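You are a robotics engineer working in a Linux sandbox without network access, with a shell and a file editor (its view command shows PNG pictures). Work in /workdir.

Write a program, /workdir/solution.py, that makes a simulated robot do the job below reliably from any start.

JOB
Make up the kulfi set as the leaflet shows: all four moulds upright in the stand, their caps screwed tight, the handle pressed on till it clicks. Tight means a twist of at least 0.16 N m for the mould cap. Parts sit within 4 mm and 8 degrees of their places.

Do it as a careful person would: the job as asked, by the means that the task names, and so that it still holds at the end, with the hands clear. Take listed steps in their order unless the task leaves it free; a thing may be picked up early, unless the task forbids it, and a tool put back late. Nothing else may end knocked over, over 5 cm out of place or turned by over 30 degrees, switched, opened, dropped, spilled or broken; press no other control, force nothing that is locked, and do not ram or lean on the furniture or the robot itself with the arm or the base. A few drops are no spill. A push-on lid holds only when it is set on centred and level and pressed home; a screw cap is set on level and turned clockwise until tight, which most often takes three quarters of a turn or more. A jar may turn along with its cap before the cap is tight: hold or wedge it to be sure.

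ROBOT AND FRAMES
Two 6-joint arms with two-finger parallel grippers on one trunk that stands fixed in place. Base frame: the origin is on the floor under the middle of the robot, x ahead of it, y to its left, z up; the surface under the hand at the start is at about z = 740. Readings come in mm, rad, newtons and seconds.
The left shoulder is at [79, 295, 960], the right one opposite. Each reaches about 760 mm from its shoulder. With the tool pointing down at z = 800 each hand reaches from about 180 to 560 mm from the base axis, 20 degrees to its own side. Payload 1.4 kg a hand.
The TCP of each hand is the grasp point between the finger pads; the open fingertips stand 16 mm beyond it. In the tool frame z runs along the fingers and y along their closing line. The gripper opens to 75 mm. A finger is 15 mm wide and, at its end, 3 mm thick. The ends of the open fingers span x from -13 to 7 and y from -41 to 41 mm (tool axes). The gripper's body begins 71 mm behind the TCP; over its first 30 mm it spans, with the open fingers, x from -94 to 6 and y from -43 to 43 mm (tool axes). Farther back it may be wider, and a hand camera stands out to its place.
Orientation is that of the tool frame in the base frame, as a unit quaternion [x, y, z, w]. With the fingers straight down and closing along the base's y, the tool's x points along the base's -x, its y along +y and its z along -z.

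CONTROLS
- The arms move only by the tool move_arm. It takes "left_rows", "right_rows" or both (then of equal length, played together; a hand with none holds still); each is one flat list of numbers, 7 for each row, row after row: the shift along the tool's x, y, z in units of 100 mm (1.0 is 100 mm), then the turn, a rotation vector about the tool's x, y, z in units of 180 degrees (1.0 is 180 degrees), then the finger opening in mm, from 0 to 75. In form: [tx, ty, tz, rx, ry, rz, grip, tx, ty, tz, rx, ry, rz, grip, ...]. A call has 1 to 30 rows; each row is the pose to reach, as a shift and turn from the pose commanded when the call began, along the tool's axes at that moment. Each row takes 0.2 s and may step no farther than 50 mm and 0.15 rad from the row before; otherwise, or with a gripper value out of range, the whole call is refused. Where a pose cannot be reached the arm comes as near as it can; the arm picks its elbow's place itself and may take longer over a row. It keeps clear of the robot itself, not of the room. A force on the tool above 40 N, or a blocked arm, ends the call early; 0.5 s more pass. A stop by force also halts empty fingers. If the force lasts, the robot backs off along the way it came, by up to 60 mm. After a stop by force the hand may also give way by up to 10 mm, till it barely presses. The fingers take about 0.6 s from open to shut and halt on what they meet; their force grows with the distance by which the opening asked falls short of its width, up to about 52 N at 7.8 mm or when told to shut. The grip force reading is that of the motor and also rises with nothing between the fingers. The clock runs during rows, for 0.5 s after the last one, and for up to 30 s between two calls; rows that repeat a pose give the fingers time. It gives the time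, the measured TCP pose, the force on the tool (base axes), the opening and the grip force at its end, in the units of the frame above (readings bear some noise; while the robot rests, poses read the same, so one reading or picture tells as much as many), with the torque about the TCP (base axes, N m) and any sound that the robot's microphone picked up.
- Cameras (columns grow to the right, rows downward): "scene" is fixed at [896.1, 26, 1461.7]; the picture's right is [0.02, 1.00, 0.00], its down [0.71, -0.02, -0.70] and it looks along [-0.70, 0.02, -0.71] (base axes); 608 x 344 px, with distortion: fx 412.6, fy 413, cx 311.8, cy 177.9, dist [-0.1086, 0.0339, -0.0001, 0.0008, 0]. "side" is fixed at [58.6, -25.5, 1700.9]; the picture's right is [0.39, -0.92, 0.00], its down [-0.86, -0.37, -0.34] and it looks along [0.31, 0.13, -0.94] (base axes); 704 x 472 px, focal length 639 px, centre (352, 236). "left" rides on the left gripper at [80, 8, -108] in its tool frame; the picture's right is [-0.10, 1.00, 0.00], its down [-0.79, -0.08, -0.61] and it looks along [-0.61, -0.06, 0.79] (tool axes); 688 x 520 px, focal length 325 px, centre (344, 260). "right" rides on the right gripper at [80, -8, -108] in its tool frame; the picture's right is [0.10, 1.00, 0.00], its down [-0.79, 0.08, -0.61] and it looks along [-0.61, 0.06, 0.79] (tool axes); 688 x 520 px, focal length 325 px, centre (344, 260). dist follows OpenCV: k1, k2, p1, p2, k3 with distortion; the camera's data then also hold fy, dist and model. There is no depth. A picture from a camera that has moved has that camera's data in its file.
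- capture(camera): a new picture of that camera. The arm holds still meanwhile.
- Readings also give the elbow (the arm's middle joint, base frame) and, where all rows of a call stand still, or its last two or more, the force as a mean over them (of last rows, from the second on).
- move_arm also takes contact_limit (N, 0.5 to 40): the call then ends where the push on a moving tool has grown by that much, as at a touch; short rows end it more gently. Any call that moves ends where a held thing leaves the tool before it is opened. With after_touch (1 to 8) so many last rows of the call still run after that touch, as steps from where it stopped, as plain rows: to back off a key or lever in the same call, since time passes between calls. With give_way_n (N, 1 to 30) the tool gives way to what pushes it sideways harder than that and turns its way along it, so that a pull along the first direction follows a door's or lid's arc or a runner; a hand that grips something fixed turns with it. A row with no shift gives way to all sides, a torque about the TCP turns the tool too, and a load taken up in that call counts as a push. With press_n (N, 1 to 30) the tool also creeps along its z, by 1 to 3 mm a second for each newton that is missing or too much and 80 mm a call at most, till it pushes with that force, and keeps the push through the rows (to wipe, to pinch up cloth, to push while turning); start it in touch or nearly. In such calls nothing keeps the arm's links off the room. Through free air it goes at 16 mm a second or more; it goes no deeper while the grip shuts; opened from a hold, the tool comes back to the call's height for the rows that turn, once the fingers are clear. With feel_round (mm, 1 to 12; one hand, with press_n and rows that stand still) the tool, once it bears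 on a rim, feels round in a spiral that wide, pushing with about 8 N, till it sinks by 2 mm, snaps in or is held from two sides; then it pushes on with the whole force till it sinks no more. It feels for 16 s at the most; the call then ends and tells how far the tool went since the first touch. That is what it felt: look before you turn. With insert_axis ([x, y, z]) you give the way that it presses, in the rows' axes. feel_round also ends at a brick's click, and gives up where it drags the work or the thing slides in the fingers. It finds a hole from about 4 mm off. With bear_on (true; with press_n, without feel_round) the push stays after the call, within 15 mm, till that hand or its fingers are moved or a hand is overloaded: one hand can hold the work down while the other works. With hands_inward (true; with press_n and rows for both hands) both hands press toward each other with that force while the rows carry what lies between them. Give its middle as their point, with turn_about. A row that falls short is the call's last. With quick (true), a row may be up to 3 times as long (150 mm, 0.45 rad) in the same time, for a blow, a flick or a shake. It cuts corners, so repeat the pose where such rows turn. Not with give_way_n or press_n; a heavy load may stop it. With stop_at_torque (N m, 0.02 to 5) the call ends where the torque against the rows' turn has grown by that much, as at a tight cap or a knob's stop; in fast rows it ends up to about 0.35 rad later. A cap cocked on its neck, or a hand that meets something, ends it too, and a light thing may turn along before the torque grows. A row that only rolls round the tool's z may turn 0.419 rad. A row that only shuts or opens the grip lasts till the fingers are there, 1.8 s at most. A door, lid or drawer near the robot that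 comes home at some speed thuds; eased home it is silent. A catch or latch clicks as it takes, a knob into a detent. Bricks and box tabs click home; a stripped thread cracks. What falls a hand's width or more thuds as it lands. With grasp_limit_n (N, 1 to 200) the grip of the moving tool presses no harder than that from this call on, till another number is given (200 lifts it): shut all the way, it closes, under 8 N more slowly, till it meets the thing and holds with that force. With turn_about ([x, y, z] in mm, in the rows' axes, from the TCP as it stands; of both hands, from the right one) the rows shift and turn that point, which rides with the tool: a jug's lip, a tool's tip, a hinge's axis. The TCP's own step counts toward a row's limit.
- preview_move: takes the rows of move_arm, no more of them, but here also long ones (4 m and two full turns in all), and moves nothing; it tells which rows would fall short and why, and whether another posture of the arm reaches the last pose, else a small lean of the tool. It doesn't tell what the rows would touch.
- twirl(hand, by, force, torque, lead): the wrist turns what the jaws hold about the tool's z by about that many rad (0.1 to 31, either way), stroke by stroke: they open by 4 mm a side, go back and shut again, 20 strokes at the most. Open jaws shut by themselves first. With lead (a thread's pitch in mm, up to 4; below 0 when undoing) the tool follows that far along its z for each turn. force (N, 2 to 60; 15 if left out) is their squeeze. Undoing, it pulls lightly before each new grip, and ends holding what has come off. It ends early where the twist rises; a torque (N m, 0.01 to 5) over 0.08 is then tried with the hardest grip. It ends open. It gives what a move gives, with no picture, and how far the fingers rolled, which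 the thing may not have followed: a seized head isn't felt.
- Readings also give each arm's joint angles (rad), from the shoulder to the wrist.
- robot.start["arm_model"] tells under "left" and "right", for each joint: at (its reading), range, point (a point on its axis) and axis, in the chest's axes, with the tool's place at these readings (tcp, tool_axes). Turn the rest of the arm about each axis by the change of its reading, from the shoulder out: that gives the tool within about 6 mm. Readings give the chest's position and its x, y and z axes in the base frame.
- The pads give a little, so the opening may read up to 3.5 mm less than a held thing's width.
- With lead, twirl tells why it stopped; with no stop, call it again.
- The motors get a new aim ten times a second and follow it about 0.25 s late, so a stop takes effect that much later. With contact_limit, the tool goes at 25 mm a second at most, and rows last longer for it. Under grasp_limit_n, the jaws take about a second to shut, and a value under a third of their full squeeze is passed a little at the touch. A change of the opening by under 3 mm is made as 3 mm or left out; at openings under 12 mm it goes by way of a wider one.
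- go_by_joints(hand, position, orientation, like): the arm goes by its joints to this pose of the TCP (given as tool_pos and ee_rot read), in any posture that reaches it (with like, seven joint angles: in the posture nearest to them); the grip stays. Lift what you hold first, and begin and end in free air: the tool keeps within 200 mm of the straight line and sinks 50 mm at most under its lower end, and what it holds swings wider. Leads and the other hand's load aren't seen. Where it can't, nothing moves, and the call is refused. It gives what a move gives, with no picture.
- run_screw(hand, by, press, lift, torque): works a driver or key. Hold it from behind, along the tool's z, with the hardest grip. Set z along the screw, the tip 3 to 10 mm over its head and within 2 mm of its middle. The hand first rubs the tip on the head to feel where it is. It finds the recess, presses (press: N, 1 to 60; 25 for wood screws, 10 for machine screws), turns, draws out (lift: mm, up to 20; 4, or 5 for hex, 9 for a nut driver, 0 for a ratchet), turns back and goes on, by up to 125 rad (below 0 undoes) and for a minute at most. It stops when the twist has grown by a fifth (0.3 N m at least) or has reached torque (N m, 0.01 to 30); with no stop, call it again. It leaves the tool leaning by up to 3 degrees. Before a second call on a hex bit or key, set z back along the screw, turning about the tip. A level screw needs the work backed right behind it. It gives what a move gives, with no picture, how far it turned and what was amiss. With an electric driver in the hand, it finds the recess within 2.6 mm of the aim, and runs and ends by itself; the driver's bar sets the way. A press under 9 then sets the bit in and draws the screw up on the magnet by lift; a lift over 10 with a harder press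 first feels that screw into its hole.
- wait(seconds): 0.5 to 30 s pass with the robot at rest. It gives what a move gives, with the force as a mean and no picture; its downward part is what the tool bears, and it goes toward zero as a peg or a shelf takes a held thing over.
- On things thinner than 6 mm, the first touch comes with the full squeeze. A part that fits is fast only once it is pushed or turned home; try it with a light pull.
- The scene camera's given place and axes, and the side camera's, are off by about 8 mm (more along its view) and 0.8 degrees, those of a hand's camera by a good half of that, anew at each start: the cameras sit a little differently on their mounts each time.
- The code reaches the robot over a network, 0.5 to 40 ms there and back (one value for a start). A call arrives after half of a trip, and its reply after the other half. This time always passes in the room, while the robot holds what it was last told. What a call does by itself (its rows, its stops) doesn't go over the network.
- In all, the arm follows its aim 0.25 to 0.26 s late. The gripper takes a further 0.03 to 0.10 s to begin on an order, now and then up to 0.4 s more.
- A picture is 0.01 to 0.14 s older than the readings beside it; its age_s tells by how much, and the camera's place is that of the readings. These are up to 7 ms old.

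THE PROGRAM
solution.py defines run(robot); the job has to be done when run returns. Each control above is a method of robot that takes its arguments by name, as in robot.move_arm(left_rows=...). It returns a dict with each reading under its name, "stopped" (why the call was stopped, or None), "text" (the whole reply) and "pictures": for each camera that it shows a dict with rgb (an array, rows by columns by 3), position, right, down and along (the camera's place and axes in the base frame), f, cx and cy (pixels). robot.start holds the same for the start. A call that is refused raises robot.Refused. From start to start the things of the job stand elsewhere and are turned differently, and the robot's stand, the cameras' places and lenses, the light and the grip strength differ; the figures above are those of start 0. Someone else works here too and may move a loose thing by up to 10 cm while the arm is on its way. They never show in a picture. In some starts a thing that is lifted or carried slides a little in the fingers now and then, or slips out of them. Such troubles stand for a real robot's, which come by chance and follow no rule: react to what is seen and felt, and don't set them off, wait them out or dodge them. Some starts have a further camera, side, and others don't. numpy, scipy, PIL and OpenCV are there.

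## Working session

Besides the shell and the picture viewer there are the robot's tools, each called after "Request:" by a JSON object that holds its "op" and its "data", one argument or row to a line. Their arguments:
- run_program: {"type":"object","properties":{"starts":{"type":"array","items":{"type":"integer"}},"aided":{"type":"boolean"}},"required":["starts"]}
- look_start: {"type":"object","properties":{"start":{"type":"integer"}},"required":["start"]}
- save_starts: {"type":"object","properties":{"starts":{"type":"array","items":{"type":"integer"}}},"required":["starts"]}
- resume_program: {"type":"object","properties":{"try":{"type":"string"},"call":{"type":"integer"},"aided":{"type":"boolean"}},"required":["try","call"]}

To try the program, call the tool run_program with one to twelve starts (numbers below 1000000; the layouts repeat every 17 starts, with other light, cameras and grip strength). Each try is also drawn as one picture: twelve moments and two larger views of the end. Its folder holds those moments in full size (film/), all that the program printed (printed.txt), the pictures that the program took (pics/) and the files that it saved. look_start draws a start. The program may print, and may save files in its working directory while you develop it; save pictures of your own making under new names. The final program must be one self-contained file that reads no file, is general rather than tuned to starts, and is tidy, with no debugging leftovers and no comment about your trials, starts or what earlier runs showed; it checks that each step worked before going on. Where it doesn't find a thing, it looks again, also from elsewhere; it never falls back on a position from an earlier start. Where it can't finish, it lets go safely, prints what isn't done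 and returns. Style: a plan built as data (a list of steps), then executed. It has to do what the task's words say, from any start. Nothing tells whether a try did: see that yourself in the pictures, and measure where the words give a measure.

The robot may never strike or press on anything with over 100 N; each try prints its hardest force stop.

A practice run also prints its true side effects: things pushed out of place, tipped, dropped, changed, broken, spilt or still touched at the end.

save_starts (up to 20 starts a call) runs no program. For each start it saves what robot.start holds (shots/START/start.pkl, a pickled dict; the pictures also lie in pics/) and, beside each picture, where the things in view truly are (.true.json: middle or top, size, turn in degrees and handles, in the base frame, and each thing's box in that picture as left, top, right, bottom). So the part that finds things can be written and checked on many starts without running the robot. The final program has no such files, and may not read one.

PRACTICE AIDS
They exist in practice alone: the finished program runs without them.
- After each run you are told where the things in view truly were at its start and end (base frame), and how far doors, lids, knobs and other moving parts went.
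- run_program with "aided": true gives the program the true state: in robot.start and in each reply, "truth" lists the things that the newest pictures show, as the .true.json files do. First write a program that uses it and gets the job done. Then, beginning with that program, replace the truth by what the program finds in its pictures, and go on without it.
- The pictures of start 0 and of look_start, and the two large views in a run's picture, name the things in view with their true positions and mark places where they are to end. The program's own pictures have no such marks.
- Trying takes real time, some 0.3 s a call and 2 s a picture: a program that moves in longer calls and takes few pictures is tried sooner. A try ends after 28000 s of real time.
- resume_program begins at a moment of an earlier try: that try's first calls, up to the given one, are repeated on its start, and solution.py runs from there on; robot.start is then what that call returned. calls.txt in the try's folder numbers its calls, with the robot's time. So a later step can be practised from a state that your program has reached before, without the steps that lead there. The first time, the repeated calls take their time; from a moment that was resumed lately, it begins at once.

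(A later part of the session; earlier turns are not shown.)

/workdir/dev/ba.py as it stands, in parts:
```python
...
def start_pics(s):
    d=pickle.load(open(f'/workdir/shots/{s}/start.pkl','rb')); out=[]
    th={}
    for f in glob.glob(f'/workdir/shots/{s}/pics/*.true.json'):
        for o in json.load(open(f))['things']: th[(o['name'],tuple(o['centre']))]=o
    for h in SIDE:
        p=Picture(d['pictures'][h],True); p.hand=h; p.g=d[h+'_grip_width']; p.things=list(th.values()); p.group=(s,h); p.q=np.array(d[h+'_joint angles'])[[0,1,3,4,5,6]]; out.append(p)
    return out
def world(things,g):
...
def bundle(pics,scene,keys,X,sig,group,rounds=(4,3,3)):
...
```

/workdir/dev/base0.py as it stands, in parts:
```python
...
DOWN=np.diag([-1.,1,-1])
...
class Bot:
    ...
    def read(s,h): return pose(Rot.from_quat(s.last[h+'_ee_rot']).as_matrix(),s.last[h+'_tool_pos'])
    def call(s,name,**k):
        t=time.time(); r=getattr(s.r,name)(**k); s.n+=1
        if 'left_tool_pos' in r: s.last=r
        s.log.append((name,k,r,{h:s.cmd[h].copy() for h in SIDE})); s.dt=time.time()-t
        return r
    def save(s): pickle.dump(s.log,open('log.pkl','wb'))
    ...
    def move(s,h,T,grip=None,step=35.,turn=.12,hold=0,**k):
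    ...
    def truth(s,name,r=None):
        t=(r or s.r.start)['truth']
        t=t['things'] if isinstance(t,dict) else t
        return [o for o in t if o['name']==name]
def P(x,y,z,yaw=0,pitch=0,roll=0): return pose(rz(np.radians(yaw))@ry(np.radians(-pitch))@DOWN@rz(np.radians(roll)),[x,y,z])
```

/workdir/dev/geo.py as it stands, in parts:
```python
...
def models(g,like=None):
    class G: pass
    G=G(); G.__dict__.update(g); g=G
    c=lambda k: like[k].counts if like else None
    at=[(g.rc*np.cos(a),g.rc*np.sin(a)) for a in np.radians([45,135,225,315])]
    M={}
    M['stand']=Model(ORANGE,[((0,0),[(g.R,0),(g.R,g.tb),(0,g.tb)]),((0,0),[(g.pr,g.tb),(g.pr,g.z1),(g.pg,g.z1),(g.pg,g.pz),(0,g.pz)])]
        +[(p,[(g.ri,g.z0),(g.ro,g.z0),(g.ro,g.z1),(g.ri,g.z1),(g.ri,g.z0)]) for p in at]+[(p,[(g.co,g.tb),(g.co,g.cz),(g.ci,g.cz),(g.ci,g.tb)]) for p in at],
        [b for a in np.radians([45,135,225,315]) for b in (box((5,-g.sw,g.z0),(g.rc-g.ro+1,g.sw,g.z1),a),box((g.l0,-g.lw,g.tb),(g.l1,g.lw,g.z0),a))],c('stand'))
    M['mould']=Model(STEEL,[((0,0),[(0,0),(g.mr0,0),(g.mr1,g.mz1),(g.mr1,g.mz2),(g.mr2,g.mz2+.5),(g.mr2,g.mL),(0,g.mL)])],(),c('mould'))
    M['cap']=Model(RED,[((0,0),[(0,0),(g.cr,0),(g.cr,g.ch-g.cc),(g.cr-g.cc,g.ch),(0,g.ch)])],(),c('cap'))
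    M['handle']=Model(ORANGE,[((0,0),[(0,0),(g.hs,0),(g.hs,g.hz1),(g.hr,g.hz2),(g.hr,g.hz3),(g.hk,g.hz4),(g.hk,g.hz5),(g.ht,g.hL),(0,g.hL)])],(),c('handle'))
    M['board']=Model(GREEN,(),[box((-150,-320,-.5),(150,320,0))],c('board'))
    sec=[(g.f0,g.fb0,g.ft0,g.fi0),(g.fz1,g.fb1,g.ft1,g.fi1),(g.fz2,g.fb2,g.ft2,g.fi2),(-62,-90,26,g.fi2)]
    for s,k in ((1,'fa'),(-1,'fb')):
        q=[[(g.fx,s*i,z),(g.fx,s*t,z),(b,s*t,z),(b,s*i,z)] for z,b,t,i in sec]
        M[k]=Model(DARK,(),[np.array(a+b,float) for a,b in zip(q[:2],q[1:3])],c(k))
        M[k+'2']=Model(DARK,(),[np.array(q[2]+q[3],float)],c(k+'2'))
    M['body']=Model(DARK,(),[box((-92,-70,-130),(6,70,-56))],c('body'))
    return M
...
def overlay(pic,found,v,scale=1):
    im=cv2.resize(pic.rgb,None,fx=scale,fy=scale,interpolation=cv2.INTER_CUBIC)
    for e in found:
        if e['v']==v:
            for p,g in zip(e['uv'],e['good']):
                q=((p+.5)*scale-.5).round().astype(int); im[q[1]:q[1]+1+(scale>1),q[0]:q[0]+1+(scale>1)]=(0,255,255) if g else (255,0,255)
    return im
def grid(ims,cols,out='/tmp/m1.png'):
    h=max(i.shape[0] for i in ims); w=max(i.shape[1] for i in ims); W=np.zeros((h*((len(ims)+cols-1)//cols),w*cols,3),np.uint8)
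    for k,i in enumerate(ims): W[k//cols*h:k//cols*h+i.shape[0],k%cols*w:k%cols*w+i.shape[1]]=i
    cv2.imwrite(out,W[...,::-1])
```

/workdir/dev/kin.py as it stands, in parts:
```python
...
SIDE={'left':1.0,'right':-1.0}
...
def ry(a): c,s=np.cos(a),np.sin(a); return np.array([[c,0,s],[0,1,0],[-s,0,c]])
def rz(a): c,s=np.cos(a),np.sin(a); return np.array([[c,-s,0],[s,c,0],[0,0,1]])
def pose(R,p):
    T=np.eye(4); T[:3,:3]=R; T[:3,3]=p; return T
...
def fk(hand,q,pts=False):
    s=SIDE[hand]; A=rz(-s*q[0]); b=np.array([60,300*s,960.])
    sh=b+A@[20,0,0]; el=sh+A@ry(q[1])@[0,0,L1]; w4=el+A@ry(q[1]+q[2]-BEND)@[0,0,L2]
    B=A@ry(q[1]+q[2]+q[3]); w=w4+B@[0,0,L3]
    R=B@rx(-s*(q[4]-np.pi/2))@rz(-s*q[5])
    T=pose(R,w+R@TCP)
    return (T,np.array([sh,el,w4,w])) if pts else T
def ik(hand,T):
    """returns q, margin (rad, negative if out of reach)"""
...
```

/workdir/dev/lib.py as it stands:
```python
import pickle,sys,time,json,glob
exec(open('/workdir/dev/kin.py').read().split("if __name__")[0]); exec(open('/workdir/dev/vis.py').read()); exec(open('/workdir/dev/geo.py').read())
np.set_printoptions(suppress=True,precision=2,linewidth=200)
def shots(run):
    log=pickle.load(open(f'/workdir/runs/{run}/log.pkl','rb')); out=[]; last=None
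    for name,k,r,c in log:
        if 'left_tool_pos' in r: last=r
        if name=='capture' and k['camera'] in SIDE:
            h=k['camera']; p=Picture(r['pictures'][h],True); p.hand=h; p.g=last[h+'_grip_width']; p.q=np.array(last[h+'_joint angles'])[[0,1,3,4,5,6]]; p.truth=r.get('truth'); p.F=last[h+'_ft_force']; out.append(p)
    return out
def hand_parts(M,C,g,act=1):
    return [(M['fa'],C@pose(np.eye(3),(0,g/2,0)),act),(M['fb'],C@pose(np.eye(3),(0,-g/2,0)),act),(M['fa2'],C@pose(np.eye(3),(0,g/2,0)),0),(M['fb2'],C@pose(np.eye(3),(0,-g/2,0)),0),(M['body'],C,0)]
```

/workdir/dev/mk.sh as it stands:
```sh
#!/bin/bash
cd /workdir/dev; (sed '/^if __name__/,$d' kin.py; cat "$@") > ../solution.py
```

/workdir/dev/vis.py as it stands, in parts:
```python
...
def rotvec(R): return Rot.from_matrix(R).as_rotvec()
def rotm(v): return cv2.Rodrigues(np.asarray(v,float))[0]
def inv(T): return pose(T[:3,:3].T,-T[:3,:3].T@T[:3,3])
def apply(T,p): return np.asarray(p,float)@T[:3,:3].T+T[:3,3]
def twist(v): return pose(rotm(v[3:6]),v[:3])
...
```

View /tmp/m1.png

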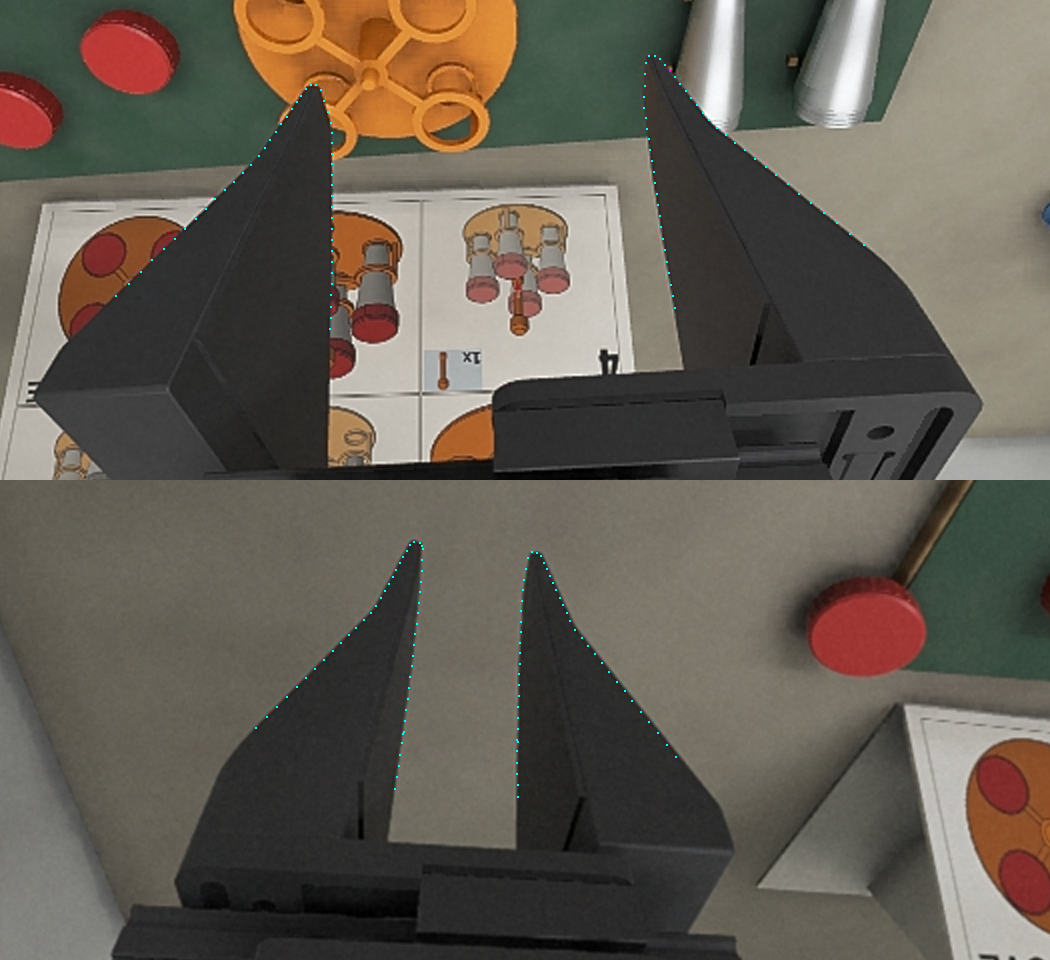

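```bash
cd /workdir/dev && cat > ba2.py <<'EOF'
from ba import *
GEO['hy']=np.pi
MX=pickle.load(open('mounts.pkl','rb'))
pics=[p for s in range(17) for p in start_pics(s)]
for run,s in (('003_start0',0),('005_start2',2)):
    for p in shots(run):
        p.things=pics[2*s].things; p.group=(s,p.hand)
        if s==0 or p.hand=='left' and p.given[1,3]<400: pics.append(p)
sig=np.array([8,8,8,.06,.06,.06]); M=models(GEO); X={}
def scene(p,x,g,M):
    C=inv(p.given@twist(x))
    return [(M[n],C@T,1) for n,T in world(p.things,g)]+hand_parts(M,inv(MOUNT[p.hand]@twist(MX[p.group])),p.g,0)
use=[]
for j,p in enumerate(pics):
    x,_,seen=fit([p],lambda x:[scene(p,x,GEO,M)],sig,(40,30,20,12,8,4,3)); q=sum(a for a,b in seen.values())/sum(b for a,b in seen.values())
    if q>.5: X[len(use)]=x; use.append(p)
    else: print('bad',p.group,q)
bundle(use,scene,'R tb rc ri ro z0 z1 pr pg pz sw l0 l1 lw mr0 mr1 mz1 mz2 mr2 mL mx mz mt cr ch cc hs hz1 hz2 hr hz3 hk hz4 hz5 ht hL'.split(),X,sig,list(range(len(use))),(4,3,3,3))
json.dump(GEO,open('geo.json','w')); M=models(GEO); ims=[]
for j,p in enumerate(use):
    if j<12 or j>30: print(p.group,p.q,X[j][:3],np.degrees(X[j][3:]))
for j,c in ((-14,(100,0)),(-12,(130,130)),(-9,(170,0)),(-5,(250,30))):
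    p=use[j]; fit([p],lambda x:[scene(p,X[j%len(use)],GEO,M)],[1],(3,)); ims.append(overlay(p,fit.found,0,2)[c[1]*2:,c[0]*2:][:560,:760])
grid(ims,2)
EOF
time python3 ba2.py
```

```text
bad (0, 'left') 0.41533170187511104
bad (0, 'left') 0.4875289898676061
bad (0, 'right') 0.47407454333487486
med 0.77
med 0.403
med 0.374
med 0.369
{'R': (79.93, 0.09), 'tb': (5.76, 0.23), 'rc': (54.15, 0.07), 'ri': (16.35, 0.08), 'ro': (21.88, 0.07), 'z0': (41.41, 0.18), 'z1': (45.83, 0.15), 'pr': (9.35, 0.2), 'pg': (3.41, 0.33), 'pz': (55.55, 0.8), 'sw': (2.65, 0.11), 'l0': (72.61, 0.34), 'l1': (75.49, 0.26), 'lw': (3.77, 0.15), 'mr0': (10.75, 0.12), 'mr1': (20.39, 0.11), 'mz1': (79.29, 0.7), 'mz2': (84.5, 0.48), 'mr2': (19.39, 0.17), 'mL': (96.53, 0.18), 'mx': (-0.35, 0.16), 'mz': (771.9, 0.15), 'mt': (82.74, 0.26), 'cr': (23.37, 0.09), 'ch': (19.04, 0.42), 'cc': (0.76, 0.38), 'hs': (9.01, 0.39), 'hz1': (11.72, 1.22), 'hz2': (17.93, 1.3), 'hr': (6.26, 0.25), 'hz3': (70.81, 1.16), 'hk': (13.36, 0.35), 'hz4': (77.94, 0.88), 'hz5': (91.89, 1.05), 'ht': (8.9, 0.93), 'hL': (97.85, 0.73)}
(0, 'left') [0.23 0.17 1.49 1.48 1.58 0.23] [ 0.18  5.96 -1.28] [2.15 2.05 3.74]
(0, 'right') [0.74 0.24 1.58 1.31 1.57 0.74] [-8.27  7.95  2.61] [ 3.31 -3.86  1.1 ]
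(1, 'left') [0.48 0.16 1.67 1.3  1.57 0.48] [-0.04  5.54 -7.01] [ 3.01  2.07 -0.92]
(1, 'right') [0.58 0.35 1.45 1.35 1.57 0.58] [  5.67  -6.8  -17.04] [-1.29 -0.83  5.71]
(2, 'left') [0.54 0.27 1.54 1.33 1.58 0.54] [-6.91 -9.28 -7.54] [-3.58  1.47 -0.65]
(2, 'right') [0.5  0.2  1.47 1.47 1.57 0.49] [ -4.26   2.43 -15.25] [ 1.04  1.25 -0.52]
(3, 'left') [0.29 0.25 1.58 1.32 1.56 0.29] [ 4.16  2.73 10.62] [ 0.79 -0.76 -0.48]
(3, 'right') [0.57 0.32 1.48 1.34 1.57 0.57] [ 0.28 -3.13 -0.87] [-0.37 -0.03  2.93]
(4, 'left') [0.23 0.15 1.69 1.3  1.57 0.22] [-6.57 -7.28  4.76] [-1.8   2.09 -0.23]
(4, 'right') [-0.42  0.1   1.61  1.43  1.58 -0.42] [ -6.3   -5.92 -13.71] [-0.25  0.37  0.21]
(5, 'left') [0.29 0.24 1.58 1.32 1.57 0.29] [-3.63 -1.   -5.08] [ 0.23  1.96 -2.28]
(5, 'right') [-0.49  0.1   1.75  1.29  1.58 -0.48] [-1.2  -1.23 -4.65] [1.07 1.41 1.51]
(15, 'right') [0.74 0.24 1.48 1.41 1.57 0.74] [ -5.93   3.06 -10.26] [ 1.95 -1.14 -1.64]
(16, 'left') [0.79 0.33 1.38 1.43 1.57 0.78] [ 5.66 -4.59 -1.13] [1.82 1.62 1.42]
(16, 'right') [0.17 0.09 1.76 1.31 1.57 0.17] [-8.62 -8.85  1.48] [-4.54  3.06 -3.92]
(0, 'left') [0.53 0.9  0.84 1.4  1.57 0.53] [1.19 3.11 3.54] [1.23 2.67 4.45]
(0, 'left') [0.54 0.92 1.03 1.18 1.57 0.53] [4.41 5.69 3.44] [1.57 2.75 4.3 ]
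(0, 'left') [ 0.52  0.85  1.15  1.15  1.57 -0.18] [ 5.26  9.78 -0.29] [4.45 0.88 3.16]
(0, 'left') [ 0.51  0.29  2.14  0.29  1.5  -0.17] [ 8.73  5.7  -0.19] [5.08 0.35 2.81]
(0, 'left') [0.38 0.56 1.42 1.16 1.57 0.37] [2.26 6.97 1.54] [1.94 1.88 4.12]
(0, 'left') [0.07 0.27 2.01 0.87 1.57 0.07] [-0.55  9.47 -2.38] [2.96 1.84 3.5 ]
(0, 'left') [0.17 0.35 2.12 0.66 1.57 0.17] [ 3.73 10.32 -0.95] [3.01 1.83 3.53]
(0, 'left') [0.18 0.19 1.95 1.01 1.57 0.17] [ 2.06  8.93 -0.11] [2.58 1.91 3.56]
(0, 'right') [0.35 0.25 2.17 0.72 1.57 0.35] [-4.94 12.73  0.78] [ 4.51 -2.85  2.23]
(2, 'left') [0.37 0.41 1.65 1.09 1.56 0.37] [-6.62 -8.27 -7.94] [-3.23  1.6  -0.22]
(2, 'left') [ 0.52  0.34  1.76  1.06  1.57 -1.04] [-9.46  7.52 -7.77] [1.04 3.78 0.78]
(2, 'left') [0.28 0.29 1.81 1.04 1.57 1.32] [ 2.42 -6.33 -9.58] [-2.59 -0.99 -2.24]
real	0m46.665s
user	0m45.489s
sys	0m0.698s
```

View /tmp/m1.png

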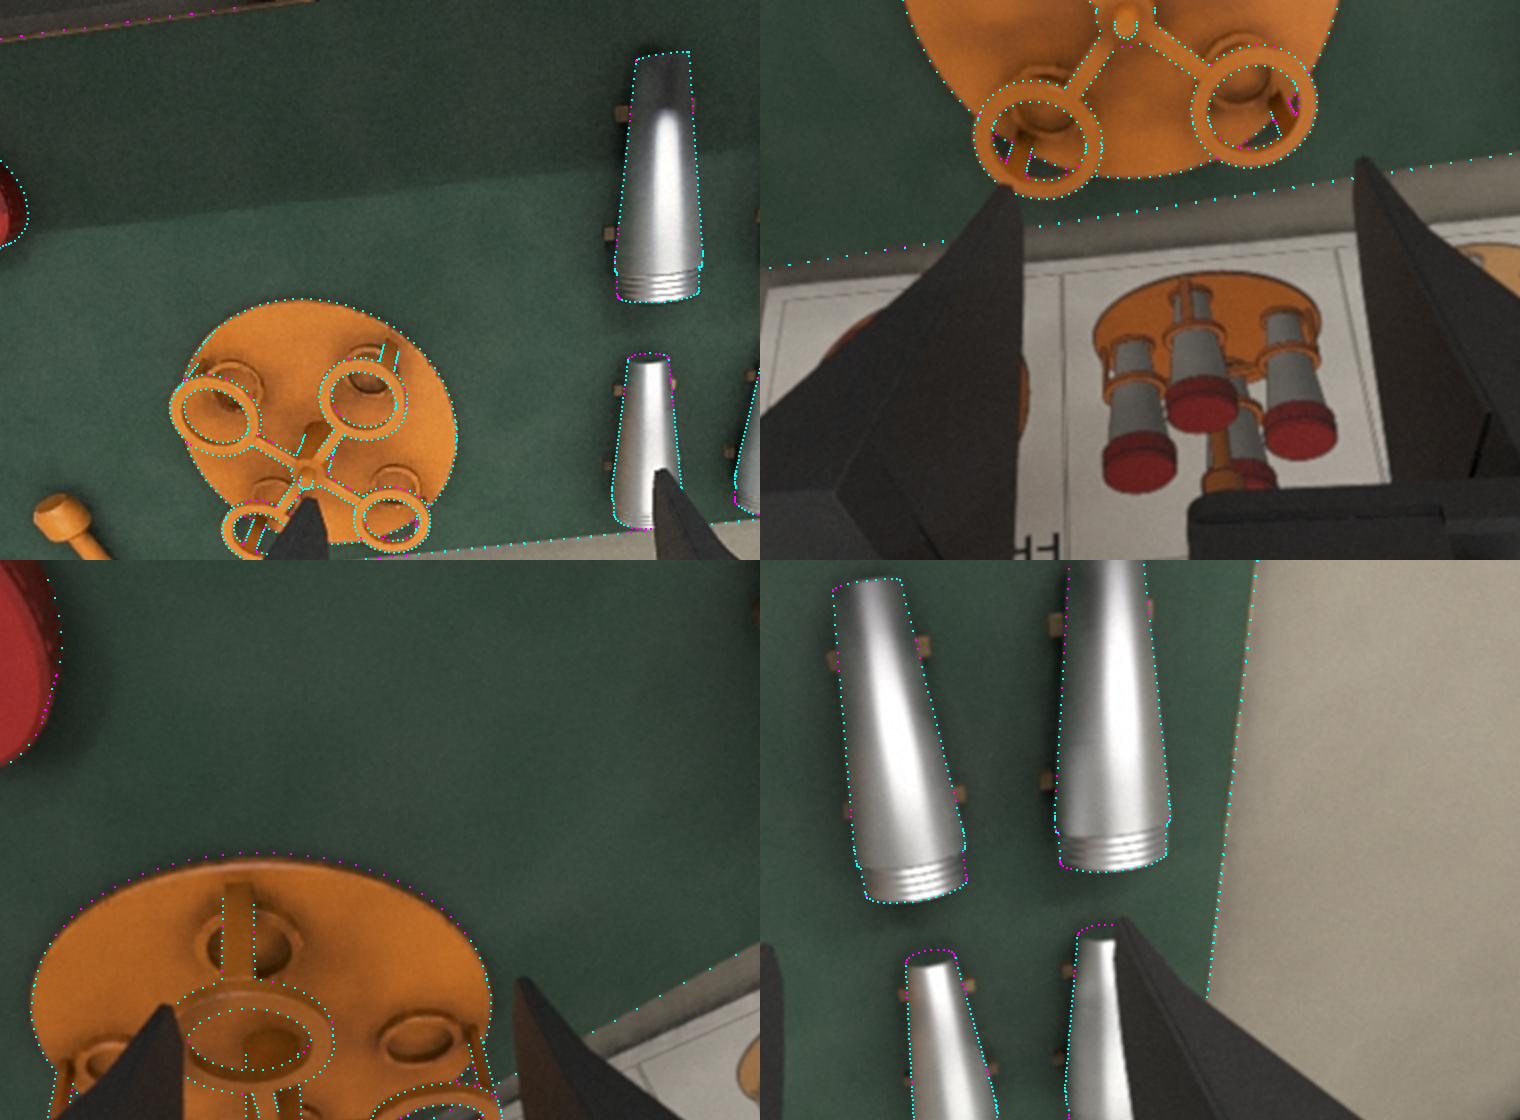

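```bash
cd /workdir/dev && python3 - <<'EOF'
s=open('geo.py').read()
s=s.replace("box((-150,-320,-.5),(150,320,0))","box((-g.bx,-g.by,g.bz-.5),(g.bx,g.by,g.bz))").replace("[(g.R,0),(g.R,g.tb)","[(g.R,g.sb),(g.R,g.tb)").replace("[(0,0),(g.cr,0),","[(0,g.cb),(g.cr,g.cb),")
s=s.replace("fi2=0)","fi2=0,bx=150,by=320,bz=0,sb=0,cb=0,hdz=0)")
open('geo.py','w').write(s)
s=open('ba2.py').read()
s=s.replace("bundle(use,","GEO.update(mz=768,ch=17,tb=3.5,z0=38.5,z1=43,pz=54,pg=4.2,bz=-2)\nbundle(use,").replace("mx mz mt cr ch cc","mx mt cr cc bx by bz sb cb ch").replace("pg pz sw","pg sw").replace("(4,3,3,3)","(6,4,3,3,3)").replace("if j<12 or j>30:","if 0:")
open('ba2.py','w').write(s)
EOF
time python3 ba2.py
```

```text
bad (0, 'right') 0.4882056926476888
med 1.122
med 0.204
med 0.195
med 0.194
med 0.193
{'R': (80.25, 0.04), 'tb': (2.51, 0.17), 'rc': (53.85, 0.06), 'ri': (16.25, 0.07), 'ro': (21.83, 0.06), 'z0': (39.06, 0.18), 'z1': (43.6, 0.16), 'pr': (9.32, 0.17), 'pg': (3.25, 0.24), 'sw': (2.7, 0.1), 'l0': (72.11, 0.27), 'l1': (75.01, 0.22), 'lw': (3.8, 0.13), 'mr0': (10.83, 0.11), 'mr1': (20.58, 0.1), 'mz1': (80.71, 0.64), 'mz2': (84.5, 0.42), 'mr2': (19.66, 0.14), 'mL': (96.55, 0.18), 'mx': (0.75, 0.17), 'mt': (82.95, 0.23), 'cr': (24.02, 0.07), 'cc': (-0.06, 0.11), 'bx': (147.8, 0.06), 'by': (317.78, 0.1), 'bz': (-0.77, 0.16), 'sb': (2.5, 0.17), 'cb': (0.44, 0.22), 'ch': (15.37, 0.2), 'hs': (8.99, 0.25), 'hz1': (12.64, 1.0), 'hz2': (19.56, 1.2), 'hr': (6.21, 0.17), 'hz3': (71.91, 0.98), 'hk': (13.22, 0.28), 'hz4': (78.42, 0.77), 'hz5': (91.96, 0.92), 'ht': (9.39, 0.81), 'hL': (97.37, 0.52)}
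real	0m53.682s
user	0m52.292s
sys	0m0.747s
```

```bash
cd /workdir/dev
cat > e4.py <<'EOF'
def run(robot):
    b=Bot(robot); rng=np.random.default_rng(1)
    S=np.array(b.truth('kulfi stand')[0]['centre'])
    for h,o in (('left','right'),('right','left')):
        s=SIDE[h]
        b.move(o,pose(DOWN,b.cmd[o][:3,3]*[1,1,0]+[0,0,1000])); b.move(o,P(260,-s*380,1000))
        n=0
        while n<26:
            pitch=rng.choice([0,0,0,rng.uniform(-25,30),rng.uniform(40,65)]); az=-s*rng.uniform(10,60)
            roll=rng.uniform(-100,100) if abs(pitch)<30 else 0
            T=P(0,0,0,yaw=az,pitch=pitch,roll=roll)
            aim=T[:3,:3]@np.array([80-.42*220,0,-108+.9*220])*rng.uniform(1,1.25)
            T[:3,3]=S-aim+rng.normal(0,20,3); T[2,3]=max(T[2,3],850)
            if ik(h,T)[1]<.08 or T[0,3]>S[0]+40: continue
            n+=1; b.move(h,T); b.call('capture',camera=h)
            if n%4==0:
                for d in (6,-6): b.move(h,pose(T[:3,:3]@rotm(np.array([1,1,1])*d*.006),T[:3,3]+d)); b.move(h,T); b.call('capture',camera=h)
    b.save()
EOF
./mk.sh base0.py e4.py
```

```text
(no output)
```

Request:
{"op": "run_program", "data": {
  "starts": [0,13],
  "aided": true
}}

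```text
start 0: the program ran to its end; ended at 164 s after 180 calls; force stops 0; side effects: none; picture: runs/006_start0/film.png
truly, at the start (base frame, mm): kulfi mould middle [298.0, 245.0, 768.0], turned -90.0 degrees; kulfi mould middle [298.0, 320.0, 768.0], turned -90.0 degrees; kulfi mould middle [433.0, 245.0, 768.0], turned -90.0 degrees; kulfi mould middle [433.0, 320.0, 768.0], turned -90.0 degrees; mould cap middle [282.0, 121.0, 760.0], turned 65.0 degrees; mould cap middle [363.0, -234.0, 760.0], turned -110.0 degrees; mould cap middle [456.0, -157.0, 760.0], turned 74.0 degrees; mould cap middle [289.0, -102.0, 760.0], turned 138.0 degrees; stand handle middle [266.0, -197.0, 763.0], turned -87.0 degrees; green kit board middle [365.0, 55.0, 750.0], turned -90.0 degrees; kulfi stand middle [415.0, 55.0, 779.0], turned -90.0 degrees; kulfi set leaflet middle [640.0, 60.0, 873.0], turned -94.0 degrees
truly, at the end (base frame, mm): kulfi mould middle [298.0, 245.0, 768.0], turned -90.0 degrees; kulfi mould middle [298.0, 320.0, 768.0], turned -90.0 degrees; kulfi mould middle [433.0, 245.0, 768.0], turned -90.0 degrees; kulfi mould middle [433.0, 320.0, 768.0], turned -90.0 degrees; mould cap middle [282.0, 121.0, 760.0], turned 65.0 degrees; mould cap middle [363.0, -234.0, 760.0], turned -110.0 degrees; mould cap middle [456.0, -157.0, 760.0], turned 74.0 degrees; mould cap middle [289.0, -102.0, 760.0], turned 138.0 degrees; stand handle middle [266.0, -197.0, 763.0], turned -87.0 degrees; kulfi stand middle [415.0, 55.0, 779.0], turned -90.0 degrees; green kit board middle [365.0, 55.0, 750.0], turned -90.0 degrees; kulfi set leaflet middle [640.0, 60.0, 873.0], turned -94.0 degrees; blue t-shirt middle [615.0, 649.0, 768.0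], its own corners (two of the hem, then the upper outer ends) [[552.0, 667.0, 742.0], [581.0, 580.0, 742.0], [611.0, 553.0, 741.0], [571.0, 731.0, 741.0]], the middle of its top edge [715.0, 628.0, 742.0], 20% lying open

start 13: the program ran to its end; ended at 179 s after 180 calls; force stops 0; side effects: none; picture: runs/006_start13/film.png
truly, at the start (base frame, mm): kulfi mould middle [298.0, 195.0, 768.0], turned -90.0 degrees; kulfi mould middle [298.0, 270.0, 768.0], turned -90.0 degrees; kulfi mould middle [433.0, 195.0, 768.0], turned -90.0 degrees; kulfi mould middle [433.0, 270.0, 768.0], turned -90.0 degrees; mould cap middle [345.0, -321.0, 759.0], turned 83.0 degrees; mould cap middle [271.0, -46.0, 760.0], turned -27.0 degrees; mould cap middle [378.0, -134.0, 760.0], turned -124.0 degrees; mould cap middle [418.0, -248.0, 760.0], turned 5.0 degrees; stand handle middle [263.0, -215.0, 763.0], turned -143.0 degrees; green kit board middle [365.0, 5.0, 750.0], turned -90.0 degrees; kulfi stand middle [415.0, 5.0, 779.0], turned -90.0 degrees; kulfi set leaflet middle [643.0, 67.0, 873.0], turned -85.0 degrees
truly, at the end (base frame, mm): kulfi mould middle [298.0, 195.0, 768.0], turned -90.0 degrees; kulfi mould middle [298.0, 270.0, 768.0], turned -90.0 degrees; kulfi mould middle [433.0, 195.0, 768.0], turned -90.0 degrees; kulfi mould middle [433.0, 270.0, 768.0], turned -90.0 degrees; mould cap middle [345.0, -321.0, 759.0], turned 83.0 degrees; mould cap middle [271.0, -46.0, 760.0], turned -27.0 degrees; mould cap middle [378.0, -134.0, 760.0], turned -124.0 degrees; mould cap middle [418.0, -248.0, 760.0], turned 5.0 degrees; stand handle middle [263.0, -215.0, 763.0], turned -143.0 degrees; kulfi stand middle [415.0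, 5.0, 779.0], turned -90.0 degrees; green kit board middle [365.0, 5.0, 750.0], turned -90.0 degrees; kulfi set leaflet middle [643.0, 67.0, 873.0], turned -85.0 degrees
```

```bash
cd /workdir/dev && python3 - <<'EOF'
import json
g=json.load(open('geo.json')); g.update(R=80.2,tb=2.8,sb=1.8,rc=54,pg=4,cc=.5,cb=.5,ch=15.6,cr=24.1); json.dump(g,open('geo.json','w'))
EOF
cat > cal1.py <<'EOF'
from ba import *
MX=pickle.load(open('mounts.pkl','rb')); M=models(GEO); sig=np.array([8,8,8,.06,.06,.06]); out={}
for run,s in (('006_start0',0),('006_start13',13)):
    things=start_pics(s)[0].things; W=world(things,GEO)
    for p in shots(run):
        mt=MOUNT[p.hand]@twist(MX[s,p.hand]); C0=fk(p.hand,p.q)@mt
        x,cov,seen=fit([p],lambda x:[[(M[n],inv(C0@twist(x))@T,1) for n,T in W]+hand_parts(M,inv(mt),p.g,0)],sig,(44,30,20,12,8,4,3))
        q=sum(a for a,b in seen.values())/sum(b for a,b in seen.values()); C=C0@twist(x)
        out.setdefault((s,p.hand),[]).append((p.q,C,cov,q,mt))
        if s==0 and p.hand=='left' or s==13 and p.hand=='right': print(s,p.hand,p.q,round(q,2),np.degrees(ik(p.hand,C@inv(mt))[0]-p.q),np.sqrt(np.diag(cov))[:3].max().round(1))
pickle.dump(out,open('cal1.pkl','wb'))
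EOF
python3 cal1.py
```

```text
0 left [0.58 0.71 1.23 1.2  1.57 0.24] 0.81 [ 0.52  3.14 -3.97  4.32  3.92 -1.7 ] 0.5
0 left [0.56 0.71 1.24 1.2  1.57 0.5 ] 0.8 [ 0.8   3.36 -4.15  4.5   3.88 -1.64] 0.5
0 left [0.64 1.07 0.72 1.35 1.57 0.58] 0.88 [ 0.52  5.15 -8.11  6.82  3.84 -1.64] 0.4
0 left [0.64 0.91 1.01 1.23 1.57 0.15] 0.92 [ 0.6   4.01 -5.56  5.51  4.21 -1.7 ] 0.4
0 left [0.63 0.92 1.   1.24 1.56 0.14] 0.9 [ 0.29  3.85 -5.49  5.49  4.1  -1.81] 0.4
0 left [0.64 0.9  1.01 1.22 1.58 0.15] 0.94 [ 0.63  3.75 -5.41  5.25  4.21 -1.69] 0.4
0 left [ 0.6   0.72  1.15  1.27  1.57 -0.06] 0.91 [ 0.61  3.58 -4.44  4.7   4.06 -1.65] 0.5
0 left [0.52 0.74 1.29 1.12 1.57 1.63] 0.78 [ 0.78  3.15 -4.11  4.11  3.73 -1.63] 0.4
0 left [ 0.56 -0.    2.51 -0.04  1.46 -0.14] 0.84 [ 0.14  3.16 -1.67  2.6   3.34 -2.74] 0.3
0 left [ 0.94  0.07  2.71 -0.59  2.1   0.35] 0.54 [-1.78  3.91 -1.47  0.46  0.96 -4.11] 0.5
0 left [ 0.94  0.08  2.71 -0.6   2.11  0.35] 0.39 [-0.54  5.05 -3.01  1.55  2.64 -2.89] 0.9
0 left [ 0.89  0.04  2.7  -0.54  2.03  0.3 ] 0.24 [-0.96  2.87 -0.35  0.13  1.79 -1.63] 0.9
0 left [ 0.29  0.05  2.59 -0.32  0.99 -0.47] 0.79 [ 0.65  3.18 -2.34  3.41  3.58 -2.54] 0.3
0 left [ 0.83  0.02  2.46 -0.02  1.95  0.41] 0.73 [-0.64  2.93 -0.94  1.32  2.63 -3.35] 0.4
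0 left [ 0.56  0.01  2.5  -0.11  1.57  0.  ] 0.77 [ 0.14  3.09 -1.74  2.57  3.25 -2.66] 0.3
0 left [0.57 0.81 0.96 1.41 1.57 0.02] 0.9 [ 0.53  3.56 -4.99  4.73  4.13 -1.63] 0.6
0 left [0.57 0.83 0.93 1.43 1.57 0.02] 0.89 [ 0.39  3.84 -5.11  4.97  4.02 -1.63] 0.6
0 left [0.58 0.81 0.94 1.42 1.58 0.03] 0.9 [ 0.79  3.62 -5.    4.79  4.19 -1.46] 0.6
0 left [0.56 0.69 1.32 1.09 1.54 0.36] 0.85 [ 0.54  3.12 -3.79  4.48  3.98 -1.76] 0.5
0 left [ 0.56  0.83  1.16  1.18  1.57 -0.59] 0.98 [ 0.35  3.49 -4.98  5.05  4.3  -1.73] 0.4
0 left [0.55 0.85 1.09 1.25 1.57 1.36] 0.8 [ 0.64  3.61 -5.02  4.62  3.89 -1.63] 0.3
0 left [ 0.33 -0.02  2.83 -0.69  1.07 -0.28] 0.73 [ 0.23  3.82 -2.19  2.69  3.04 -2.68] 0.3
0 left [ 0.32 -0.02  2.83 -0.68  1.05 -0.29] 0.75 [ 0.07  3.78 -2.22  2.88  3.02 -2.77] 0.3
0 left [ 0.33 -0.01  2.84 -0.69  1.06 -0.28] 0.72 [ 0.17  3.82 -2.23  2.76  3.01 -2.7 ] 0.3
0 left [0.52 0.71 1.3  1.11 1.57 0.88] 0.72 [ 0.79  2.98 -3.91  4.07  3.9  -1.66] 0.5
0 left [ 0.37  0.09  2.49 -0.2   1.05 -0.46] 0.81 [ 0.53  3.09 -2.39  3.7   3.61 -2.62] 0.3
0 left [ 0.56  0.8   1.06  1.3   1.57 -0.01] 0.89 [ 0.46  3.46 -4.83  4.73  4.01 -1.62] 0.5
0 left [ 0.66  0.94  0.83  1.48  1.53 -1.43] 0.88 [ 0.3   4.95 -7.56  5.8   4.85 -1.44] 0.5
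0 left [ 0.67  0.9   0.94  1.44  1.51 -1.4 ] 0.87 [ 0.25  4.4  -6.17  5.29  4.88 -1.62] 0.5
0 left [ 0.67  0.87  0.97  1.42  1.5  -1.39] 0.88 [ 0.5   4.11 -5.93  5.1   4.75 -1.58] 0.5
0 left [ 0.88  0.16  2.47 -0.28  2.08  0.47] 0.62 [-0.75  2.96 -1.19  1.56  2.35 -3.49] 0.5
0 left [0.52 0.71 1.32 1.11 1.55 1.  ] 0.74 [ 0.79  3.02 -4.    4.2   3.91 -1.59] 0.5
0 left [ 0.66 -0.09  2.84 -0.58  1.69  0.11] 0.17 [-2.38  2.45 -0.76  1.3  -0.13 -2.68] 0.8
0 left [0.54 0.6  1.26 1.27 1.55 0.26] 0.89 [ 0.89  2.89 -3.5   3.84  4.13 -1.59] 0.5
0 left [0.54 0.62 1.24 1.28 1.54 0.26] 0.88 [ 0.62  3.03 -3.46  4.08  3.9  -1.54] 0.5
0 left [0.54 0.61 1.25 1.28 1.55 0.26] 0.89 [ 0.99  2.75 -3.25  3.77  4.23 -1.39] 0.5
0 left [0.56 1.05 0.73 1.36 1.55 0.56] 0.86 [ 0.55  5.72 -9.42  7.52  3.69 -1.62] 0.5
0 left [ 0.65  0.8   1.14  1.21  1.55 -0.3 ] 0.96 [ 0.24  3.58 -4.6   4.95  4.19 -1.78] 0.4
13 right [ 0.6   0.13  2.45 -0.26  1.33 -0.22] 0.71 [-1.09 -1.96  2.57 -0.51 -1.26 -1.23] 0.2
13 right [1.03 0.19 2.22 0.14 2.06 0.62] 0.62 [ 0.62 -1.24  1.64  0.53 -0.37  0.39] 0.4
13 right [0.65 0.95 0.95 1.24 1.58 0.56] 0.75 [-0.08 -1.76  2.2  -0.41 -0.67 -0.06] 0.4
13 right [ 0.74  0.8   1.09  1.26  1.57 -1.6 ] 0.8 [-1.11 -0.96  0.92 -0.56 -1.53 -0.91] 0.5
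13 right [ 0.75  0.8   1.09  1.25  1.57 -1.6 ] 0.8 [-0.89 -0.96  0.9  -0.54 -1.42 -0.96] 0.5
13 right [ 0.74  0.8   1.09  1.26  1.57 -1.61] 0.79 [-1.17 -1.05  0.98 -0.51 -1.56 -1.02] 0.5
13 right [ 0.74  0.71  1.25  1.19  1.57 -2.05] 0.73 [-1.17 -0.31 -0.24  0.12 -1.74 -0.92] 0.4
13 right [ 0.76  0.57  1.52  1.05  1.57 -1.96] 0.76 [-1.32 -0.58  0.    0.06 -1.73 -1.01] 0.3
13 right [ 0.75  0.57  1.51  1.06  1.57 -2.05] 0.74 [-1.01 -0.45 -0.26  0.2  -1.71 -0.99] 0.3
13 right [ 0.75  0.57  1.51  1.06  1.57 -2.05] 0.74 [-1.   -0.45 -0.18  0.2  -1.71 -0.98] 0.3
13 right [ 0.76  0.56  1.51  1.06  1.58 -2.05] 0.74 [-0.97 -0.49 -0.29  0.2  -1.65 -0.97] 0.3
13 right [ 0.78  0.57  1.51  1.04  1.59 -2.  ] 0.74 [-1.2  -0.47 -0.1   0.19 -1.73 -1.11] 0.3
13 right [0.62 0.74 1.17 1.19 1.59 0.47] 0.79 [-0.13 -1.56  1.73  0.1  -0.77 -0.25] 0.5
13 right [ 0.71  0.45  1.57  1.09  1.59 -1.98] 0.77 [-1.09 -0.55 -0.24  0.14 -1.87 -1.12] 0.4
13 right [ 0.46  0.06  2.35  0.08  1.07 -0.61] 0.76 [-1.55 -1.8   1.81  0.12 -1.62 -1.78] 0.4
13 right [ 0.08  0.63  1.58  1.07  0.52 -1.78] 0.68 [-1.87  0.25 -0.22  0.59 -1.45 -2.57] 0.5
13 right [ 0.07  0.64  1.57  1.08  0.52 -1.79] 0.68 [-1.83  0.18 -0.04  0.57 -1.41 -2.57] 0.5
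13 right [ 0.07  0.65  1.57  1.08  0.51 -1.8 ] 0.66 [-2.05  0.31 -0.02  0.71 -1.46 -2.63] 0.5
13 right [ 0.7   0.48  1.41  1.2   1.58 -1.83] 0.77 [-1.19 -0.64 -0.07 -0.   -1.79 -1.  ] 0.5
13 right [ 0.63  0.56  1.38  1.16  1.59 -1.5 ] 0.79 [-1.07 -1.28  0.76 -0.31 -1.52 -1.06] 0.7
13 right [ 0.2  -0.07  2.58 -0.16  0.84 -0.62] 0.68 [-2.26 -1.48  1.54  0.37 -2.51 -2.27] 0.4
13 right [ 0.64 -0.1   2.48  0.24  1.44 -1.71] 0.78 [-2.11 -1.85  0.64  0.77 -2.38 -1.87] 0.4
13 right [ 0.65 -0.1   2.48  0.23  1.44 -1.71] 0.78 [-1.77 -1.86  0.66  0.78 -2.23 -1.81] 0.4
13 right [ 0.64 -0.09  2.48  0.25  1.44 -1.72] 0.77 [-2.03 -1.79  0.62  0.84 -2.31 -1.97] 0.4
13 right [ 0.72  0.58  1.38  1.14  1.6  -0.67] 0.93 [-0.62 -1.76  1.78 -0.59 -1.04 -0.87] 0.6
13 right [0.52 0.64 1.36 1.03 1.35 0.03] 0.74 [-0.53 -1.91  2.02 -0.18 -0.6  -0.74] 0.5
13 right [ 0.64  0.68  1.21  1.21  1.58 -0.41] 0.9 [-0.75 -1.93  2.15 -0.63 -0.99 -0.56] 0.4
13 right [ 0.21  0.2   2.12  0.46  0.81 -1.13] 0.77 [-2.08 -0.97  1.09  0.46 -1.75 -2.17] 0.4
13 right [ 0.22  0.19  2.13  0.45  0.81 -1.12] 0.79 [-2.06 -0.96  0.98  0.43 -1.76 -2.15] 0.4
13 right [ 0.21  0.21  2.13  0.46  0.8  -1.14] 0.76 [-2.38 -0.89  0.99  0.43 -1.81 -2.28] 0.4
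13 right [0.49 0.3  1.75 0.78 1.42 0.48] 0.77 [-0.49 -1.9   1.43  0.53 -0.79 -0.56] 0.5
13 right [ 0.48 -0.07  2.46  0.12  1.13 -0.58] 0.75 [-1.72 -2.14  1.72  0.59 -1.61 -1.72] 0.4
13 right [0.58 0.72 1.15 1.22 1.58 0.05] 0.8 [-0.27 -1.83  1.95 -0.32 -0.77 -0.43] 0.5
13 right [ 0.73  0.52  1.55  1.03  1.57 -2.05] 0.76 [-1.   -0.4  -0.22  0.25 -1.71 -1.05] 0.4
13 right [ 0.73  0.51  1.56  1.02  1.57 -2.05] 0.76 [-0.99 -0.63 -0.25  0.19 -1.67 -1.09] 0.3
13 right [ 0.74  0.51  1.56  0.99  1.58 -2.  ] 0.73 [-1.32 -0.59 -0.06  0.17 -1.83 -1.16] 0.4
13 right [ 0.39 -0.21  2.64 -0.14  1.11 -0.44] 0.73 [-1.81 -2.31  1.97  0.45 -2.09 -1.78] 0.4
13 right [ 0.4   0.13  2.21  0.38  1.   -2.05] 0.71 [-2.16 -0.66  0.05  0.97 -2.35 -1.96] 0.4
```

```bash
cd /workdir/dev && cat > cal2.py <<'EOF'
from lib import *
from scipy.optimize import least_squares
D=pickle.load(open('cal1.pkl','rb'))
def grav(h,q):
    T,P=fk(h,q,True); s=SIDE[h]; A=rz(-s*q[0]); lat=A[:,1]; hand=apply(T,(-40,0,-100)); dn=np.array([0,0,-1.])
    pts=[((P[0]+P[1])/2,1.3),((P[1]+P[2])/2,1.0),((P[2]+P[3])/2,.6),(hand,.9)]
    ax5=-s*(A@ry(q[1]+q[2]+q[3]))[:,0]
    tq=lambda o,a,ms: sum(m*np.cross(p-o,dn)@a for p,m in ms)*.0098
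    return np.array([0,tq(P[0],lat,pts),tq(P[1],lat,pts[1:]),tq(P[2],lat,pts[2:]),tq(P[3],ax5,pts[3:]),tq(apply(T,(-43.6,0,0)),-s*T[:3,2],pts[3:])])
B={'off':np.ones(6)*.04,'tool':np.array([4,4,4,.04,.04,.04]),'base':np.array([4,4,4,.02,.02,.02]),'flex':np.ones(6)*.01,'gain':np.ones(6)*.02,'sin':np.ones(12)*.02,'sign':np.ones(6)*.02}
def model(h,q,g,p):
    z=lambda k,n=6: p.get(k,np.zeros(n)); b=pose(np.eye(3),(60,300*SIDE[h],960))
    return b@twist(z('base'))@inv(b)@fk(h,q+z('off')+z('flex')*g+z('sign')*np.tanh(g/.1)+z('gain')*(q-[.5,.5,1.5,1,1.57,0])+z('sin',12)[:6]*np.sin(q)+z('sin',12)[6:]*np.cos(q))@twist(z('tool'))
if __name__=='__main__':
  for keys in (['off'],['off','tool'],['off','tool','flex'],['off','tool','base'],['off','tool','base','flex'],['off','tool','flex','gain'],['off','tool','base','flex','gain'],['off','tool','base','flex','sign'],['off','tool','base','flex','sin']):
    print(keys)
    for (s,h),L in D.items():
        L=[(q,C@inv(mt),grav(h,q),mt) for q,C,cov,ql,mt in L if ql>.6]; sig=np.concatenate([B[k] for k in keys]); ix=np.cumsum([len(B[k]) for k in keys])[:-1]
        def err(x):
            p=dict(zip(keys,np.split(x*sig,ix))); E=[inv(T)@model(h,q,g,p) for q,T,g,mt in L]; return np.array([np.r_[e[:3,3],np.degrees(rotvec(e[:3,:3]))] for e in E])
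        r=least_squares(lambda x:np.r_[(err(x)/[.5,.5,.5,.15,.15,.15]).ravel(),x],np.zeros(len(sig)),loss='soft_l1')
        print('  ',s,h,len(L),np.sqrt((err(r.x)**2).mean(0)))
        if keys==['off','tool','base','flex']:
            for k,v in zip(keys,np.split(r.x*sig,ix)): print('        ',k,np.degrees(v) if k in('off','flex') else np.r_[v[:3],np.degrees(v[3:])])
EOF
python3 cal2.py
```

```text
['off']
   0 left 34 [4.53 3.   1.7  0.39 0.46 0.33]
   0 right 32 [4.75 5.14 2.06 0.76 0.41 0.43]
   13 left 38 [1.47 1.54 1.59 0.15 0.17 0.17]
   13 right 38 [4.53 2.29 2.3  0.38 0.25 0.17]
['off', 'tool']
   0 left 34 [1.69 2.12 4.55 0.44 0.24 0.32]
   0 right 32 [3.28 5.22 1.21 0.57 0.32 0.43]
   13 left 38 [1.4  1.3  1.04 0.16 0.16 0.14]
   13 right 38 [0.93 1.   0.8  0.13 0.12 0.25]
['off', 'tool', 'flex']
   0 left 34 [1.1  1.64 1.07 0.48 0.37 0.35]
   0 right 32 [2.24 4.94 1.22 0.76 0.4  0.4 ]
   13 left 38 [0.66 1.05 0.59 0.23 0.13 0.13]
   13 right 38 [0.97 0.67 0.73 0.14 0.15 0.2 ]
['off', 'tool', 'base']
   0 left 34 [0.67 0.79 0.53 0.13 0.25 0.14]
   0 right 32 [1.86 4.65 1.2  0.11 0.14 0.36]
   13 left 38 [0.63 0.59 0.38 0.08 0.15 0.13]
   13 right 38 [0.63 0.64 0.41 0.08 0.09 0.19]
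['off', 'tool', 'base', 'flex']
   0 left 34 [0.64 0.76 0.49 0.11 0.18 0.13]
         off [ 0.88  0.32  0.19  2.85  3.   -0.68]
         tool [ 2.57  0.48 -0.    0.06  0.42  0.54]
         base [13.06 -1.71 -4.23  0.54 -1.25 -0.21]
         flex [-0.    0.05  0.02  0.66  0.39 -0.02]
   0 right 32 [1.93 4.61 0.91 0.11 0.12 0.34]
         off [ 0.02 -0.47  0.34  4.85 -0.38  1.72]
         tool [2.98 0.73 3.   0.05 0.33 1.4 ]
         base [15.9  -4.98 -4.72  0.12 -0.3   0.  ]
         flex [-0.    0.07 -0.19  0.62  0.43  0.05]
   13 left 38 [0.65 0.59 0.32 0.08 0.1  0.12]
         off [ 0.54 -0.13  0.08  1.06  2.44  1.42]
         tool [ 2.08 -0.83  0.79 -0.15 -0.27 -1.12]
         base [ 4.7  -1.1  -0.77  0.04 -0.37 -0.13]
         flex [ 0.    0.02  0.03  0.36  0.41 -0.  ]
   13 right 38 [0.66 0.54 0.38 0.07 0.08 0.16]
         off [-0.42 -0.24 -0.42 -0.06 -2.02 -0.37]
         tool [ 4.33 -1.03 -6.88  0.61 -0.12 -0.11]
         base [-0.84 -1.69 -2.91 -0.36 -0.62 -0.1 ]
         flex [-0.    0.05  0.09  0.45  0.57  0.07]
['off', 'tool', 'flex', 'gain']
   0 left 34 [0.81 1.05 0.84 0.37 0.3  0.34]
   0 right 32 [2.09 4.99 0.96 0.67 0.3  0.43]
   13 left 38 [0.64 0.64 0.53 0.15 0.14 0.15]
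   13 right 38 [0.85 0.6  0.71 0.12 0.1  0.21]
['off', 'tool', 'base', 'flex', 'gain']
   0 left 34 [0.65 0.74 0.49 0.1  0.18 0.1 ]
   0 right 32 [1.96 4.59 0.76 0.12 0.11 0.3 ]
   13 left 38 [0.62 0.6  0.31 0.08 0.09 0.12]
   13 right 38 [0.66 0.53 0.38 0.08 0.08 0.15]
['off', 'tool', 'base', 'flex', 'sign']
   0 left 34 [0.65 0.77 0.49 0.1  0.18 0.12]
   0 right 32 [1.92 4.59 0.9  0.11 0.12 0.34]
   13 left 38 [0.64 0.59 0.32 0.08 0.1  0.12]
   13 right 38 [0.65 0.55 0.37 0.08 0.07 0.15]
['off', 'tool', 'base', 'flex', 'sin']
   0 left 34 [0.59 0.73 0.47 0.1  0.17 0.1 ]
   0 right 32 [1.93 4.54 0.75 0.11 0.11 0.31]
   13 left 38 [0.62 0.6  0.31 0.08 0.1  0.11]
   13 right 38 [0.66 0.52 0.38 0.08 0.08 0.15]
```

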